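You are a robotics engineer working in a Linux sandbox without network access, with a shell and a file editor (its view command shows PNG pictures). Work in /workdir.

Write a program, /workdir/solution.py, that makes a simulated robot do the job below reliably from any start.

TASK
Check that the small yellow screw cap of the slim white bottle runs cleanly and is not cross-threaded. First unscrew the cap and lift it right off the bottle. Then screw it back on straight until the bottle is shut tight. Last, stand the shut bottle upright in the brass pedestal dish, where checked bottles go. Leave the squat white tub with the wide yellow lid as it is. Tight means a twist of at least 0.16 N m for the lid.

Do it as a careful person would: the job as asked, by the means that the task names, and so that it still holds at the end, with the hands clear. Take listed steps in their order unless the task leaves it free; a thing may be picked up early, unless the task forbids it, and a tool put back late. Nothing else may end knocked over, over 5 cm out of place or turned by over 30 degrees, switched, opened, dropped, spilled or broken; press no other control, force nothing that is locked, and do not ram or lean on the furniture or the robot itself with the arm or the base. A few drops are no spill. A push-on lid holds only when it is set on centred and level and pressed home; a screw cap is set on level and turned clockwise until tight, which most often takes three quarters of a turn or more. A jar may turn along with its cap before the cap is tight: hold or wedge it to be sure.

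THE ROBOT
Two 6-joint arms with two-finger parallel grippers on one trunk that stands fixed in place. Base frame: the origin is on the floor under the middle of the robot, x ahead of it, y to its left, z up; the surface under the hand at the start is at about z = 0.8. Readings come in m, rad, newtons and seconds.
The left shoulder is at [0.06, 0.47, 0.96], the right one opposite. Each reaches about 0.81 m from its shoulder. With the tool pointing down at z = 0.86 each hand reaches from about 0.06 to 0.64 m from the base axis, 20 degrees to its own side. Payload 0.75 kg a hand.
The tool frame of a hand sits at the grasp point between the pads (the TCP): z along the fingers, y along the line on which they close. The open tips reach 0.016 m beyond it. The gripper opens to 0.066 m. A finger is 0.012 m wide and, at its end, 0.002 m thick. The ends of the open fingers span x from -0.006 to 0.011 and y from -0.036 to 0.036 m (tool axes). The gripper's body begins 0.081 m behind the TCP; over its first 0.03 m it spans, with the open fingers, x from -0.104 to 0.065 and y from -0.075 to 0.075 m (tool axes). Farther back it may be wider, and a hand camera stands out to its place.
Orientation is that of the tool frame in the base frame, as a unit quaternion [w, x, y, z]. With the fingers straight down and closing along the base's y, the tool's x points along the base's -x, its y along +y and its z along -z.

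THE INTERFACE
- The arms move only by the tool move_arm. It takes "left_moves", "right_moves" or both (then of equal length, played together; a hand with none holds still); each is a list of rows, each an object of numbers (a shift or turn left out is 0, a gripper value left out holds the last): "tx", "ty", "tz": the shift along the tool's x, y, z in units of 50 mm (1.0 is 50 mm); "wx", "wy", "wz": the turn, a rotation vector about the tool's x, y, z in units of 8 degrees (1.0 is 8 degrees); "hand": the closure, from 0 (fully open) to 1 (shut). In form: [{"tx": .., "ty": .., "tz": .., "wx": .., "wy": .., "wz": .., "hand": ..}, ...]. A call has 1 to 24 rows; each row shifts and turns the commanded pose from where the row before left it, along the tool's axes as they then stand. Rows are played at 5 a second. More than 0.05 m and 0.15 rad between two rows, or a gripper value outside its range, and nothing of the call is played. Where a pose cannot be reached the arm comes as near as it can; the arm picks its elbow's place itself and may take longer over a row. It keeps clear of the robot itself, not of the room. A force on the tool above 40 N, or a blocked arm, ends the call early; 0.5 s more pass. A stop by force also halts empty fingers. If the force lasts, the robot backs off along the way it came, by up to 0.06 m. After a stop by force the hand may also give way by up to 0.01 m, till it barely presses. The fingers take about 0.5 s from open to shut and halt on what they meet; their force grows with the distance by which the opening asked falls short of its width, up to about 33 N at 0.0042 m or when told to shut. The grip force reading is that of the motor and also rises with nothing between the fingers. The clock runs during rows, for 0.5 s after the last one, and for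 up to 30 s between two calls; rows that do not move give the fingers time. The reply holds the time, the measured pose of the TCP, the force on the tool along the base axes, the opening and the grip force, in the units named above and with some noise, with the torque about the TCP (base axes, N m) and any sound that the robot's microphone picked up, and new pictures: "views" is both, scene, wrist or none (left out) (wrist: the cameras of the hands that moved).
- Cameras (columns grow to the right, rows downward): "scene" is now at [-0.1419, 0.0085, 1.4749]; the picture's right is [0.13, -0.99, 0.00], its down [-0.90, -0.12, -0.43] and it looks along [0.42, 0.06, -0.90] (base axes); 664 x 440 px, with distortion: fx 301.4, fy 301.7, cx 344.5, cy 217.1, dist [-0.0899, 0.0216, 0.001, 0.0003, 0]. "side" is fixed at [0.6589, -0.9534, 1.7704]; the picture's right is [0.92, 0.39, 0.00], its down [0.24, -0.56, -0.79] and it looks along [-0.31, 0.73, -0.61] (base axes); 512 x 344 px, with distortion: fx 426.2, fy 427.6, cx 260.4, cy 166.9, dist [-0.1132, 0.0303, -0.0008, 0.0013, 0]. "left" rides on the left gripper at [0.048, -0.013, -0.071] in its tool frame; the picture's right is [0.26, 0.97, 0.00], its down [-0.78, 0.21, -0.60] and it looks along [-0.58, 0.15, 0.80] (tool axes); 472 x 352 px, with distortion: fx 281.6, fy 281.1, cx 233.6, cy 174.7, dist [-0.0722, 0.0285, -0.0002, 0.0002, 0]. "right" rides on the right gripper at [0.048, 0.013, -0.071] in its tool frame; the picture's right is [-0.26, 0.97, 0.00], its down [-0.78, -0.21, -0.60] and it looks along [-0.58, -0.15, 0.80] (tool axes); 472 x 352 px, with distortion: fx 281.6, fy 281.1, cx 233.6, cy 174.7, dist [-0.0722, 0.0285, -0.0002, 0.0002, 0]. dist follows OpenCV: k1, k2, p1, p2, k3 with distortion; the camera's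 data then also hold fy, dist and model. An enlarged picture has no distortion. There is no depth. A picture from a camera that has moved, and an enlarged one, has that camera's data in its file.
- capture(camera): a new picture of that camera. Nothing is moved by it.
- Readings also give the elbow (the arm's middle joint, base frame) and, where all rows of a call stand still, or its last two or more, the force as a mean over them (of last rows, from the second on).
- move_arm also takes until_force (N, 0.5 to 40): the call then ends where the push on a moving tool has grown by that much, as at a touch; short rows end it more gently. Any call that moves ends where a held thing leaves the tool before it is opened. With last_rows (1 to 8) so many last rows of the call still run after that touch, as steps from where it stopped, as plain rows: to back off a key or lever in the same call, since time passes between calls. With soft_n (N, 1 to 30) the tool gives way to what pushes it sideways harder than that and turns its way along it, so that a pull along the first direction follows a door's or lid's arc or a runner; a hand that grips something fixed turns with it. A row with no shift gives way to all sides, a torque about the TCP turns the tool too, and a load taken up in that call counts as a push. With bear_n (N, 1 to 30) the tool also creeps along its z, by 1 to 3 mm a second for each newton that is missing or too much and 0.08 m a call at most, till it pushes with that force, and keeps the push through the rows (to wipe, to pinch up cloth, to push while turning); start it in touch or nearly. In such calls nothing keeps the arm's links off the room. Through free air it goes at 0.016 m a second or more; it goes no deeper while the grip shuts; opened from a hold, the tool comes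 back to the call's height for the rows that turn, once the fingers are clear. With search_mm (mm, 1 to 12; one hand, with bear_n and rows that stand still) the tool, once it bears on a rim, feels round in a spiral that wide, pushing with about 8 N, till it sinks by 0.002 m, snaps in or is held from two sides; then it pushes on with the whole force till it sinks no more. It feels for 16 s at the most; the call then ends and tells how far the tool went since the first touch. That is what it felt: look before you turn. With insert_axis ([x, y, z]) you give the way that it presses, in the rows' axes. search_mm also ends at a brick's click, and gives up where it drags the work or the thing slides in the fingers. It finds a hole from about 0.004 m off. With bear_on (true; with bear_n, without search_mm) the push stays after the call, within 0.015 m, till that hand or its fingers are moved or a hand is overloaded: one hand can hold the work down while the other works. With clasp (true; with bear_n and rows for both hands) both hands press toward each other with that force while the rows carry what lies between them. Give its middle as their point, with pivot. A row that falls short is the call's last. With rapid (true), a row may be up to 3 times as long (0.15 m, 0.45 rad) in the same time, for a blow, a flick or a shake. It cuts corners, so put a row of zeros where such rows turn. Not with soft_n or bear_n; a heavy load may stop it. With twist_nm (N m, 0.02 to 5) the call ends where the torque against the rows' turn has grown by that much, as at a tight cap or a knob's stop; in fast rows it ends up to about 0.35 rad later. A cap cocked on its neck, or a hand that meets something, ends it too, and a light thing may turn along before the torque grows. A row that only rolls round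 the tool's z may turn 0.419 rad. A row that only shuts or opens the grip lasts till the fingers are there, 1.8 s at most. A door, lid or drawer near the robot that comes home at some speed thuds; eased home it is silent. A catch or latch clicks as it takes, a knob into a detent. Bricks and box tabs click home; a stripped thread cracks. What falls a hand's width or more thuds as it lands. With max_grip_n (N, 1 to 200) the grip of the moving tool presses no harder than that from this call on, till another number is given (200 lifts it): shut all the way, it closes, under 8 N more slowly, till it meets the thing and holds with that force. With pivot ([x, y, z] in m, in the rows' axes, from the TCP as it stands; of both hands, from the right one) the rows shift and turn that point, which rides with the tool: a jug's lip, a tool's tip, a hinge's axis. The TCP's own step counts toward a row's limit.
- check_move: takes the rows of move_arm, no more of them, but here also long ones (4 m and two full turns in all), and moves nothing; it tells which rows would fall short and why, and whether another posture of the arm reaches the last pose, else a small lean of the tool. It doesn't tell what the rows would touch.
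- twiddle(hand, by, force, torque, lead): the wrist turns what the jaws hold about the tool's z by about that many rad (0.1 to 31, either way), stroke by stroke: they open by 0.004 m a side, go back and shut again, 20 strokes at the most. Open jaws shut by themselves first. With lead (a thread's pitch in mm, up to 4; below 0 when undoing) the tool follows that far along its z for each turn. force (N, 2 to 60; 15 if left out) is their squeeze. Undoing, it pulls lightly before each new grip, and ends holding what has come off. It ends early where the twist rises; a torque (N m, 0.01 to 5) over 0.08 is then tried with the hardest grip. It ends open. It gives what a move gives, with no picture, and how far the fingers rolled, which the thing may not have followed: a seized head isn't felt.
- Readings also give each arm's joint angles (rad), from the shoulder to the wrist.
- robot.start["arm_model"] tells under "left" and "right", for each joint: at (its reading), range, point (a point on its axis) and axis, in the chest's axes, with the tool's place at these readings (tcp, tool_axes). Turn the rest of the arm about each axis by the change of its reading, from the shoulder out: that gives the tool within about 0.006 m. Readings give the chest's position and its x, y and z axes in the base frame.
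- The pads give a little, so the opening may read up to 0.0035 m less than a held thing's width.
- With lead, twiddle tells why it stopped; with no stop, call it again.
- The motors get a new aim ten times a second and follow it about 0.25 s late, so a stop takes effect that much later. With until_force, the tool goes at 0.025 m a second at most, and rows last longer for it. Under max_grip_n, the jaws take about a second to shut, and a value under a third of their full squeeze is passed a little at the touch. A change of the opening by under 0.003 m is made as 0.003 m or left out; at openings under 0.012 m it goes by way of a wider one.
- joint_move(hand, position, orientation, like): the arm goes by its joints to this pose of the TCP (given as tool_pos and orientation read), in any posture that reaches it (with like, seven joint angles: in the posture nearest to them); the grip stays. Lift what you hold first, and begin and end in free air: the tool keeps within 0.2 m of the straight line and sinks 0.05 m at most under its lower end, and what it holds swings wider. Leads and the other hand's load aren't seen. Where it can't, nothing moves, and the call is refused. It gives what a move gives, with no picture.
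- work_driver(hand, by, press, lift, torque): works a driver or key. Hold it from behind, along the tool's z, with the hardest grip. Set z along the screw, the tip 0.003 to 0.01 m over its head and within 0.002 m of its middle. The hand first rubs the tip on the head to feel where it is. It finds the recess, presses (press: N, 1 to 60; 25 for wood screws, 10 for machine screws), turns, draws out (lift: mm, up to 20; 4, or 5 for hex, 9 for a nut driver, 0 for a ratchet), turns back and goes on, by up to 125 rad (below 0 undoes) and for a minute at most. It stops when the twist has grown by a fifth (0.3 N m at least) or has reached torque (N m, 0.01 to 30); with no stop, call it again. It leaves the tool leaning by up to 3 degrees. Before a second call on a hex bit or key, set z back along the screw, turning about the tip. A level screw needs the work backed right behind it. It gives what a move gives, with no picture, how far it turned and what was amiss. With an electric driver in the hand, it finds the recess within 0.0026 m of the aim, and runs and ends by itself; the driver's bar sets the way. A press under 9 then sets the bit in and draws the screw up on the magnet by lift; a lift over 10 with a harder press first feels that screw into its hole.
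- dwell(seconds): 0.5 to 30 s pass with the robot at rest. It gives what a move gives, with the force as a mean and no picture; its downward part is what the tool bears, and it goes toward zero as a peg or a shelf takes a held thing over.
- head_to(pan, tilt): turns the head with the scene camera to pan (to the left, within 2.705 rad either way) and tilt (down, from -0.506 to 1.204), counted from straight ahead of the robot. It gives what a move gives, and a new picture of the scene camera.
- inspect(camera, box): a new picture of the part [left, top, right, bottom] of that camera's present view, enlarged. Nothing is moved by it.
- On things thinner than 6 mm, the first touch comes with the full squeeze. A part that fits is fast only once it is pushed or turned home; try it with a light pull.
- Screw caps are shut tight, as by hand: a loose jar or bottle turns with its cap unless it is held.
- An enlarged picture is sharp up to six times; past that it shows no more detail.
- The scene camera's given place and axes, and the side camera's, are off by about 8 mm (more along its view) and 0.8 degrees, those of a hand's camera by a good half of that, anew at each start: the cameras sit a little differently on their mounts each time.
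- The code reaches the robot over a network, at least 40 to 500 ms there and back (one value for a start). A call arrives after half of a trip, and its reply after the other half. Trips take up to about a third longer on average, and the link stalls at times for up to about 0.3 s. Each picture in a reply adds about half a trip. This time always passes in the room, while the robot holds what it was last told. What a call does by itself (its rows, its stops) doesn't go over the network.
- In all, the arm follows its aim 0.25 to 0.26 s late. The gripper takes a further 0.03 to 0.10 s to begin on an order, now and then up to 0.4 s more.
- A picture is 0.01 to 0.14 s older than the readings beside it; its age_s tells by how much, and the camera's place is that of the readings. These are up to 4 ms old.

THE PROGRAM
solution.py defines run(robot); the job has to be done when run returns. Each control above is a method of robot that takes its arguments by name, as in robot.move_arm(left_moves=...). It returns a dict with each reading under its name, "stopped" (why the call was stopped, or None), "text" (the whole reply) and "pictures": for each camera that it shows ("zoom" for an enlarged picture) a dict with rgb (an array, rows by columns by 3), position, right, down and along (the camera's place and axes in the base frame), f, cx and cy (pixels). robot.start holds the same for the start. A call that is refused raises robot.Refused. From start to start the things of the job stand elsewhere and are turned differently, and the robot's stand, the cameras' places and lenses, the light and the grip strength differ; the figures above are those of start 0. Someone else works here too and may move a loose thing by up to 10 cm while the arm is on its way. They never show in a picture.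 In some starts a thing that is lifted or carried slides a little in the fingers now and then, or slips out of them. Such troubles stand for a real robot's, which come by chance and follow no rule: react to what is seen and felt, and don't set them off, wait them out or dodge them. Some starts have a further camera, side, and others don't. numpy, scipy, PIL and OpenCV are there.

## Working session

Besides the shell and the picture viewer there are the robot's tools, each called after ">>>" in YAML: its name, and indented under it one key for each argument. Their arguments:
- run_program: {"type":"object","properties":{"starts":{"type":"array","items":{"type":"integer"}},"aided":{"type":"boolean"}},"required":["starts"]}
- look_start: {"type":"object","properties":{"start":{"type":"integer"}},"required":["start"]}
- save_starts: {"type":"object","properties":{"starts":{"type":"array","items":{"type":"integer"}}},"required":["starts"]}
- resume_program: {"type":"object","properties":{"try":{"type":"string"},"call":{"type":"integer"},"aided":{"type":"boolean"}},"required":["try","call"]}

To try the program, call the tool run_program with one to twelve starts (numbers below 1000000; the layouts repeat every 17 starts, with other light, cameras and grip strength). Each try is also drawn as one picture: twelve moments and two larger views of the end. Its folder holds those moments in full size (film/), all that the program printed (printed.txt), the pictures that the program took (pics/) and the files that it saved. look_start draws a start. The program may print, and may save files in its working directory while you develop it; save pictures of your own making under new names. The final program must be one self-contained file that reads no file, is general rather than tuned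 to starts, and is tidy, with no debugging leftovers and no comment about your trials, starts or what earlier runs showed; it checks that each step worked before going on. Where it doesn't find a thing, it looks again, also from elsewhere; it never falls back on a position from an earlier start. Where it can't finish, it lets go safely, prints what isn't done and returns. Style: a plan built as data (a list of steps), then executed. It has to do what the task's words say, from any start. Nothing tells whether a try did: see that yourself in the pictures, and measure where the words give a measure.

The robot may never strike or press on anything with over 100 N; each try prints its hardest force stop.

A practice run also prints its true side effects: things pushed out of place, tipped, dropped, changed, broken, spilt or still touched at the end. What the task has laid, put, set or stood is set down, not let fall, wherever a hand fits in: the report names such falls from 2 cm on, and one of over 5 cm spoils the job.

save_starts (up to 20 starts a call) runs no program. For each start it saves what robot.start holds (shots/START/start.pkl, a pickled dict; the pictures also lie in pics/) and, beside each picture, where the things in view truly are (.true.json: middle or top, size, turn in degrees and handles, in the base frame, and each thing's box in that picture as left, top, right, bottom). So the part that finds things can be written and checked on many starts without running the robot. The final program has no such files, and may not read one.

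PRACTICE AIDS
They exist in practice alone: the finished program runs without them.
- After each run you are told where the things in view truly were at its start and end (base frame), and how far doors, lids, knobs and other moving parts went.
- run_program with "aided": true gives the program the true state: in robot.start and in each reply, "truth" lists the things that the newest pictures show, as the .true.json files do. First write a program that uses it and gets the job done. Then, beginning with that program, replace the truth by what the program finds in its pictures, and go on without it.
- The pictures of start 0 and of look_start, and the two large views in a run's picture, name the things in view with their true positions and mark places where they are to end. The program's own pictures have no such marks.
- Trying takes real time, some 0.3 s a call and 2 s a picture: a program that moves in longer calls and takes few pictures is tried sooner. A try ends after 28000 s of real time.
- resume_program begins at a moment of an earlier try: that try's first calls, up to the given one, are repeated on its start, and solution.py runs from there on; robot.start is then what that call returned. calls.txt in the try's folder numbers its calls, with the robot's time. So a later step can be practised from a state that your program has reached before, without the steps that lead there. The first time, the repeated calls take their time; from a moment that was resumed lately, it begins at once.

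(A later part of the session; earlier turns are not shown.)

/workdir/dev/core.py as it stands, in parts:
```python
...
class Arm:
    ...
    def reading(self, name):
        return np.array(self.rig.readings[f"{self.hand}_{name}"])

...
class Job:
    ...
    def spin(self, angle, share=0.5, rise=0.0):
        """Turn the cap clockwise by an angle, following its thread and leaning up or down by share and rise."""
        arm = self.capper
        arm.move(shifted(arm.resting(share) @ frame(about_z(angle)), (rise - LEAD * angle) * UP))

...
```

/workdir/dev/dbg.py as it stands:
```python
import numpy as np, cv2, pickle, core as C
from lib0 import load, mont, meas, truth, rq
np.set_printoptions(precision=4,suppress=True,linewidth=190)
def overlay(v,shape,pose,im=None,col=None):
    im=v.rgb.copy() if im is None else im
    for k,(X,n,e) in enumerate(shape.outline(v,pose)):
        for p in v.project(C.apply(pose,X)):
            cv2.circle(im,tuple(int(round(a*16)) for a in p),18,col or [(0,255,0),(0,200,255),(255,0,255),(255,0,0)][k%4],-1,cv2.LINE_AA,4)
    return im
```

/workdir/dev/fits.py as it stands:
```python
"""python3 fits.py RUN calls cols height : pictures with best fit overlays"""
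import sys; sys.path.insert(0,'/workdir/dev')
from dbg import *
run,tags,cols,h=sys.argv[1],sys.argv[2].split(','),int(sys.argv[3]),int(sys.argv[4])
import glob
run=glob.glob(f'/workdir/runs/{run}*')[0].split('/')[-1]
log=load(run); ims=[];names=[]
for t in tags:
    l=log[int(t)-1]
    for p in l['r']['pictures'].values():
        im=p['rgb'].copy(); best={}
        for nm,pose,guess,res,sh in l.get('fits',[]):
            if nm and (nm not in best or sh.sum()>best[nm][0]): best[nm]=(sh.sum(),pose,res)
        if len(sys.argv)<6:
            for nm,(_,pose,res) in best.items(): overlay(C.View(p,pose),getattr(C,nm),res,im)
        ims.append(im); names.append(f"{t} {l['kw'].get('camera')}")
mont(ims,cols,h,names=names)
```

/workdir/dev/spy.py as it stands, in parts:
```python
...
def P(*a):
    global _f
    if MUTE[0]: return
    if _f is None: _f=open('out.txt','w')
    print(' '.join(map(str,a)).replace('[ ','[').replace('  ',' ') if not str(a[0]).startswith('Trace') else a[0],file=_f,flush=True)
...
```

>>> resume_program:
  try: "runs/014_start0"
  call: 177
  aided: true

```text
start 0: the program crashed; ended at 245 s after 22 calls; force stops 1, the hardest at 40 N; side effects: nail remover is still touched; picture: runs/015_start0/film.png
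truly, at the start (base frame, m): micellar water bottle middle [0.286, 0.172, 0.866], turned 171.0 degrees; pedestal dish top [0.262, 0.376, 0.856], turned 107.0 degrees; pedestal dish middle [0.262, 0.376, 0.838], turned 107.0 degrees; lid middle [0.286, 0.172, 0.927], turned 171.0 degrees; neck scarf middle [0.661, -0.451, 0.805], its own corners [[0.482, -0.262, 0.809], [0.478, -0.609, 0.805], [0.82, -0.625, 0.812], [0.825, -0.279, 0.805]], 100% lying open; fourth bench drawer middle [0.408, -0.568, 0.673], slid to 0.0 (shut 0.0, open 0.34); right yoke tassel cord middle [0.624, 0.511, 0.805]; lid middle [0.33, -0.12, 0.848], turned -90.0 degrees; polish dauber middle [0.52, -0.13, 0.837], turned -90.0 degrees; body butter jar middle [0.33, -0.12, 0.825], turned -90.0 degrees; lint roller middle [0.52, -0.78, 0.826], turned -90.0 degrees; right neck tassel cord middle [0.696, 0.535, 0.805]
truly, at the end (base frame, m): micellar water bottle middle [0.263, 0.373, 0.927], turned -158.0 degrees; pedestal dish top [0.263, 0.375, 0.857], turned 107.0 degrees; lid middle [0.262, 0.371, 0.988], turned 70.0 degrees; pedestal dish middle [0.263, 0.375, 0.839], turned 107.0 degrees; right yoke tassel cord middle [0.624, 0.511, 0.805]; fourth bench drawer middle [0.408, -0.568, 0.673], slid to 0.0 (shut 0.0, open 0.34)
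truly, parts that move: fourth bench drawer slides from 0 (shut) to 340 (open) mm: 0 at the start, 0 to 0 on the way, 0 at the end
h
    self.carry_to(np.append(self.dish[:2], self.dish[2] + 0.02 + self.sag), within=0.002)
    ~~~~~~~~~~~~~^^^^^^^^^^^^^^^^^^^^^^^^^^^^^^^^^^^^^^^^^^^^^^^^^^^^^^^^^^^^^^^^^^^^^^^^
  File "/workdir/dev/core.py", line 901, in carry_to
    arm.reach(self.hold, **options)
    ~~~~~~~~~^^^^^^^^^^^^^^^^^^^^^^
  File "/workdir/dev/devrun.py", line 11, in g
    r=f(*a,**k)
  File "/workdir/dev/core.py", line 635, in reach
    self.move(self.aim_for(goal), stride, rest=3)
    ~~~~~~~~~^^^^^^^^^^^^^^^^^^^^^^^^^^^^^^^^^^^^
  File "/workdir/dev/core.py", line 583, in move
    self.play([dict(zip(("tx", "ty", "tz", "wx", "wy", "wz"), row)) for row in rows] + [{}] * rest)
    ~~~~~~~~~^^^^^^^^^^^^^^^^^^^^^^^^^^^^^^^^^^^^^^^^^^^^^^^^^^^^^^^^^^^^^^^^^^^^^^^^^^^^^^^^^^^^^^
  File "/workdir/dev/core.py", line 571, in play
    reply = self.rig.call("move_arm", **{f"{self.hand}_moves": rows[first:first + 24]}, **options)
  File "/workdir/dev/core.py", line 518, in call
    reply = getattr(self.robot, control)(**arguments)
  File "/workdir/dev/spy.py", line 38, in g
    if s.takeover: s.takeover=False; raise Takeover()
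                                     ^^^^^^^^^^^^^^^^
spy.Takeover

During handling of the above exception, another exception occurred:

Traceback (most recent call last):
  File "solution.py", line 21, in run
    def run(robot): devrun.run(robot,('014',177),exp)
                    ~~~~~~~~~~^^^^^^^^^^^^^^^^^^^^^^^
  File "/workdir/dev/devrun.py", line 42, in run
    except Takeover: exp(jobs[0],S)
                     ~~~^^^^^^^^^^^
  File "solution.py", line 17, in exp
    arm.move(arm.aim_for(C.shifted(goal,-dz*C.UP)),rest=2)
    ~~~~~~~~^^^^^^^^^^^^^^^^^^^^^^^^^^^^^^^^^^^^^^^^^^^^^^
  File "/workdir/dev/core.py", line 583, in move
    self.play([dict(zip(("tx", "ty", "tz", "wx", "wy", "wz"), row)) for row in rows] + [{}] * rest)
    ~~~~~~~~~^^^^^^^^^^^^^^^^^^^^^^^^^^^^^^^^^^^^^^^^^^^^^^^^^^^^^^^^^^^^^^^^^^^^^^^^^^^^^^^^^^^^^^
  File "/workdir/dev/core.py", line 574, in play
    raise Failed(f"the {self.hand} arm was {reply['stopped'] or 'out of reach'}")
core.Failed: the left arm was stopped in row 3 (left hand): the force on the tool passed its limit at 40 N (the readings are from after the stop); the commanded pose is now the measured one
```

```bash
cd /workdir/runs/015_start0 && cat out.txt | cut -c1-200 | head -30; cd /workdir/dev; python3 fits.py 014 166,170,171,177,185,201 3 330
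```

```text
   fit 177 scene BOTTLE d [-51.8 -49.  66.4] at [266.1 382.3 874.4] tilt [-2.3 -0.8] [0.75 0.  0.51]
   fit 177 scene BOTTLE d [30.  34.4 -50.1] at [341.2 451.1 755.4] tilt [0.8 -0.6] [0.5 0.  0.26]
   fit 177 scene BOTTLE d [-0.7 1.3 -1.3] at [265.9 382.1 874.8] tilt [-2.3 -0.8] [0.74 0.  0.49]
 off [-1.5 -1.7 -0. ] true [ -1.  -3. -100.]
183  reach [0.8 0.7 0.2] l t233 p (257.7 377.1 942.7) dp (-4.5 3.6 -7) q6 0.13 tw 0.12 w45.8 B (261 377 937) y-158 t2 C (259 376 998) y70 t2
(0, 0) 186 dz 2.0 err [-1.5 3. -4.3] foot-dish [-1.8 4.2 7.6] dish [262. 376. 838.] 2 0 [-1.6 4.1 6.5]
(0, 0) 188 dz 4.0 err [-2.3 0.9 -2.3] foot-dish [-2.8 2.2 7.6] dish [262. 376. 838.] 2 0 [-5.4 5.5 -2.2]
(0, 0) 190 dz 6.0 err [0.6 0.7 -0.6] foot-dish [0.2 0.1 7.5] dish [262. 376. 838.] 3 0 [-9.6 2.5 -1.3]
(0, 0) 192 dz 8.0 err [-0.2 1.4 -1. ] foot-dish [-0.8 2.2 4.6] dish [262. 376. 838.] 3 0 [1.6 0.6 11.7]
(0, 0) 194 dz 10.0 err [1. 0.7 0.7] foot-dish [1.3 0.1 3.6] dish [262. 376. 839.] 3 0 [-2.8 7.  7.6]
(0, 0) 196 dz 12.0 err [1.2 0.5 2.5] foot-dish [0.2 0.1 4.5] dish [262. 376. 838.] 3 0 [-11.1  5.8 14.1]
(0, 0) 198 dz 14.0 err [3.4 -0.8 4.3] foot-dish [3.2 0.2 3.6] dish [262. 375. 839.] 2 1 [-10.8  8.  31.9]
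   >> 199 move_arm ['stops so far: 1, the hardest at 40 N', 'stopped in row 3 (left hand): the force on the tool passed its limit at 40 N (the readings are from after the stop); the commanded pose is 
Traceback (most recent call last):
  File "/workdir/dev/devrun.py", line 41, in run
    try: C.run(S)
         ~~~~~^^^
  File "/workdir/dev/core.py", line 1143, in run
    carry_out(job, step)
    ~~~~~~~~~^^^^^^^^^^^
  File "/workdir/dev/devrun.py", line 11, in g
    r=f(*a,**k)
  File "/workdir/dev/core.py", line 1131, in carry_out
    return step.action(job)
           ~~~~~~~~~~~^^^^^
  File "/workdir/dev/core.py", line 967, in stand_in_dish
    self.carry_to(np.append(self.dish[:2], self.dish[2] + 0.02 + self.sag), within=0.002)
    ~~~~~~~~~~~~~^^^^^^^^^^^^^^^^^^^^^^^^^^^^^^^^^^^^^^^^^^^^^^^^^^^^^^^^^^^^^^^^^^^^^^^^
  File "/workdir/dev/core.py", line 901, in carry_to
    arm.reach(self.hold, **options)
```

View /tmp/a.png

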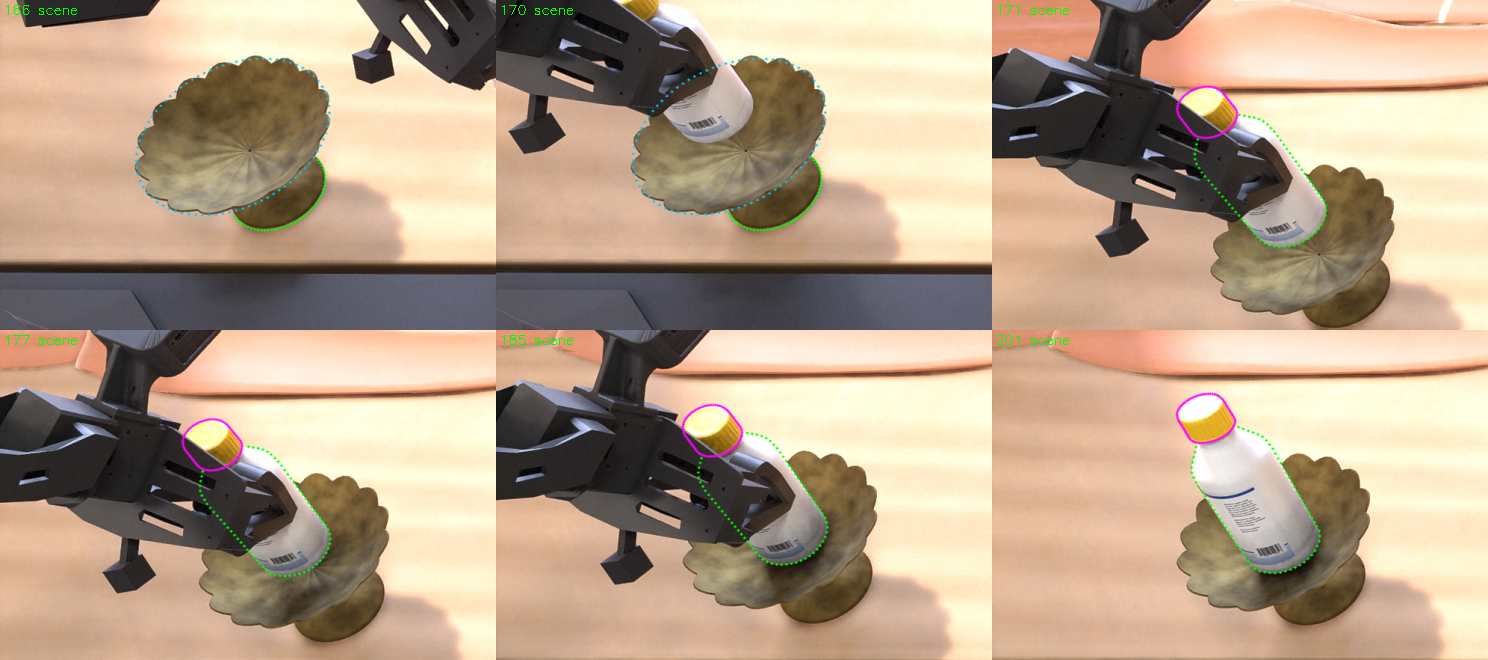

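```bash
cd /workdir && cat > solution.py <<'E'
import sys; sys.path.insert(0,'/workdir/dev')
import devrun, core as C, numpy as np
from spy import P
from devrun import mm
def exp(j,S):
    arm=j.capper
    for k in range(14): j.spin(-.04)
    P('forward')
    for k in range(34): j.spin(.06,share=0,rise=-.002); P('   holder',j.holder.reading('moment'))
def run(robot): devrun.run(robot,('014',135),exp)
E
```

```text
(no output)
```

>>> resume_program:
  try: "runs/014_start0"
  call: 135
  aided: true

```text
start 0: the program ran to its end; ended at 213 s after 48 calls; force stops 0; side effects: nail remover is still touched; nail remover/cap is still touched; picture: runs/016_start0/film.png
truly, at the start (base frame, m): micellar water bottle middle [0.286, 0.172, 0.866], turned 171.0 degrees; pedestal dish top [0.262, 0.376, 0.856], turned 107.0 degrees; pedestal dish middle [0.262, 0.376, 0.838], turned 107.0 degrees; lid middle [0.286, 0.172, 0.927], turned 171.0 degrees; neck scarf middle [0.661, -0.451, 0.805], its own corners [[0.482, -0.262, 0.809], [0.478, -0.609, 0.805], [0.82, -0.625, 0.812], [0.825, -0.279, 0.805]], 100% lying open; fourth bench drawer middle [0.408, -0.568, 0.673], slid to 0.0 (shut 0.0, open 0.34); right yoke tassel cord middle [0.624, 0.511, 0.805]; lid middle [0.33, -0.12, 0.848], turned -90.0 degrees; polish dauber middle [0.52, -0.13, 0.837], turned -90.0 degrees; body butter jar middle [0.33, -0.12, 0.825], turned -90.0 degrees; lint roller middle [0.52, -0.78, 0.826], turned -90.0 degrees; right neck tassel cord middle [0.696, 0.535, 0.805]
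truly, at the end (base frame, m): micellar water bottle middle [0.291, 0.171, 0.867], turned 172.0 degrees; pedestal dish top [0.262, 0.376, 0.856], turned 107.0 degrees; lid middle [0.292, 0.17, 0.928], turned 54.0 degrees; pedestal dish middle [0.262, 0.376, 0.838], turned 107.0 degrees; lid middle [0.33, -0.12, 0.848], turned -90.0 degrees; body butter jar middle [0.33, -0.12, 0.825], turned -90.0 degrees; polish lid middle [0.53, -0.04, 0.815], turned -90.0 degrees; polish tin middle [0.53, -0.04, 0.808], turned -90.0 degrees; polish dauber middle [0.52, -0.13, 0.837], turned -90.0 degrees; shoe brush middle [0.625, -0.1, 0.82], turned -85.0 degrees
truly, parts that move: fourth bench drawer slides from 0 (shut) to 340 (open) mm: 0 at the start, 0 to 0 on the way, 0 at the end
```

```bash
cd /workdir/runs/016_start0 && grep -v holder out.txt | sed 's/ p (.*q6/ q6/' | cut -c1-150
```

```text
135   spin l t170 q6 -1.82 tw 0.27 w26.4 B (292 171 867) y172 t1 C (292 171 928) y40 t1
136   spin l t172 q6 -1.77 tw -0.35 w26.4 B (291 171 867) y172 t1 C (292 171 928) y43 t1
137   spin l t173 q6 -1.72 tw -0.31 w26.4 B (291 171 867) y172 t1 C (292 171 928) y45 t1
138   spin l t174 q6 -1.68 tw -0.28 w26.4 B (291 171 867) y172 t1 C (292 171 928) y48 t1
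139   spin l t175 q6 -1.62 tw -0.18 w26.4 B (291 171 867) y172 t1 C (292 171 928) y52 t1
140   spin l t176 q6 -1.56 tw -0.17 w26.4 B (291 171 867) y172 t1 C (292 171 928) y55 t1
141   spin l t177 q6 -1.50 tw -0.08 w26.4 B (291 171 867) y172 t1 C (292 171 928) y59 t1
142   spin l t178 q6 -1.43 tw -0.02 w26.4 B (291 171 867) y172 t1 C (292 171 928) y63 t1
143   spin l t179 q6 -1.36 tw -0.05 w26.4 B (291 171 867) y172 t1 C (292 171 928) y67 t1
144   spin l t180 q6 -1.30 tw -0.10 w26.4 B (291 171 867) y172 t1 C (292 171 928) y70 t1
145   spin l t181 q6 -1.23 tw -0.11 w26.4 B (291 171 867) y172 t1 C (292 171 928) y74 t1
146   spin l t181 q6 -1.16 tw -0.10 w26.4 B (290 171 867) y172 t1 C (292 171 928) y78 t2
147   spin l t182 q6 -1.10 tw -0.10 w26.4 B (290 172 867) y172 t1 C (292 171 929) y81 t2
148   spin l t183 q6 -1.03 tw -0.01 w26.4 B (289 172 867) y172 t2 C (291 171 929) y86 t2
149   spin l t184 q6 -0.96 tw -0.07 w26.4 B (289 172 868) y172 t2 C (291 171 929) y89 t2
forward
150   spin l t185 q6 -0.98 tw 0.03 w26.4 B (290 172 867) y172 t2 C (291 171 929) y88 t2
151   spin l t186 q6 -0.99 tw 0.08 w26.4 B (290 172 867) y172 t2 C (291 171 928) y87 t2
152   spin l t187 q6 -1.01 tw 0.08 w26.4 B (290 172 867) y172 t2 C (291 171 928) y86 t2
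153   spin l t188 q6 -1.03 tw 0.09 w26.4 B (290 172 867) y172 t2 C (291 171 928) y85 t2
154   spin l t188 q6 -1.05 tw 0.02 w26.4 B (290 172 867) y172 t2 C (291 171 928) y84 t2
155   spin l t189 q6 -1.07 tw 0.09 w26.4 B (290 172 867) y172 t2 C (291 171 928) y83 t2
156   spin l t190 q6 -1.09 tw 0.02 w26.4 B (290 171 867) y172 t2 C (291 171 928) y82 t2
157   spin l t191 q6 -1.11 tw 0.04 w26.4 B (290 171 867) y172 t2 C (291 171 928) y81 t2
158   spin l t192 q6 -1.13 tw 0.01 w26.4 B (290 171 867) y172 t2 C (291 171 928) y80 t2
159   spin l t193 q6 -1.15 tw 0.10 w26.4 B (290 171 867) y172 t2 C (291 171 928) y79 t2
160   spin l t193 q6 -1.17 tw 0.06 w26.4 B (290 171 867) y172 t2 C (292 171 928) y77 t2
161   spin l t194 q6 -1.18 tw 0.10 w26.4 B (290 171 867) y172 t2 C (292 171 928) y77 t2
162   spin l t195 q6 -1.20 tw 0.10 w26.4 B (290 171 867) y172 t2 C (292 171 928) y76 t2
163   spin l t196 q6 -1.22 tw 0.10 w26.4 B (290 171 867) y172 t2 C (292 171 928) y74 t2
164   spin l t197 q6 -1.25 tw -0.01 w26.4 B (290 171 867) y172 t2 C (292 171 928) y73 t2
165   spin l t198 q6 -1.27 tw 0.08 w26.4 B (290 171 867) y172 t2 C (292 171 928) y72 t2
166   spin l t199 q6 -1.29 tw 0.06 w26.4 B (290 171 867) y172 t2 C (292 171 928) y71 t2
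167   spin l t199 q6 -1.30 tw 0.06 w26.4 B (290 171 867) y172 t2 C (292 171 928) y70 t2
168   spin l t200 q6 -1.33 tw 0.01 w26.4 B (290 171 867) y172 t2 C (292 171 928) y68 t2
169   spin l t201 q6 -1.34 tw 0.11 w26.4 B (290 171 867) y172 t2 C (292 171 928) y68 t2
170   spin l t202 q6 -1.36 tw -0.01 w26.4 B (290 171 867) y172 t2 C (292 171 928) y66 t2
171   spin l t203 q6 -1.38 tw 0.06 w26.4 B (290 171 867) y172 t2 C (292 171 928) y65 t2
172   spin l t204 q6 -1.40 tw 0.03 w26.4 B (290 171 867) y172 t2 C (292 171 928) y64 t2
173   spin l t204 q6 -1.42 tw 0.04 w26.4 B (290 171 867) y172 t2 C (292 171 928) y63 t2
174   spin l t205 q6 -1.43 tw 0.00 w26.4 B (291 171 867) y172 t2 C (292 170 928) y62 t2
175   spin l t206 q6 -1.45 tw 0.05 w26.4 B (291 171 867) y172 t2 C (292 170 928) y61 t2
176   spin l t207 q6 -1.47 tw 0.07 w26.4 B (291 171 867) y172 t2 C (292 170 928) y60 t2
177   spin l t208 q6 -1.49 tw 0.12 w26.4 B (291 171 867) y172 t2 C (292 170 928) y59 t2
178   spin l t209 q6 -1.51 tw 0.13 w26.4 B (291 171 867) y172 t2 C (292 170 928) y58 t2
179   spin l t210 q6 -1.53 tw 0.11 w26.5 B (291 171 867) y172 t2 C (292 170 928) y57 t2
180   spin l t210 q6 -1.54 tw 0.15 w26.5 B (291 171 867) y172 t2 C (292 170 928) y56 t2
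181   spin l t211 q6 -1.56 tw 0.11 w26.5 B (291 171 867) y172 t2 C (292 170 928) y55 t2
182   spin l t212 q6 -1.57 tw 0.20 w26.5 B (291 171 867) y172 t2 C (292 170 928) y55 t2
183   spin l t213 q6 -1.58 tw 0.15 w26.5 B (291 171 867) y172 t2 C (292 170 928) y54 t2
```

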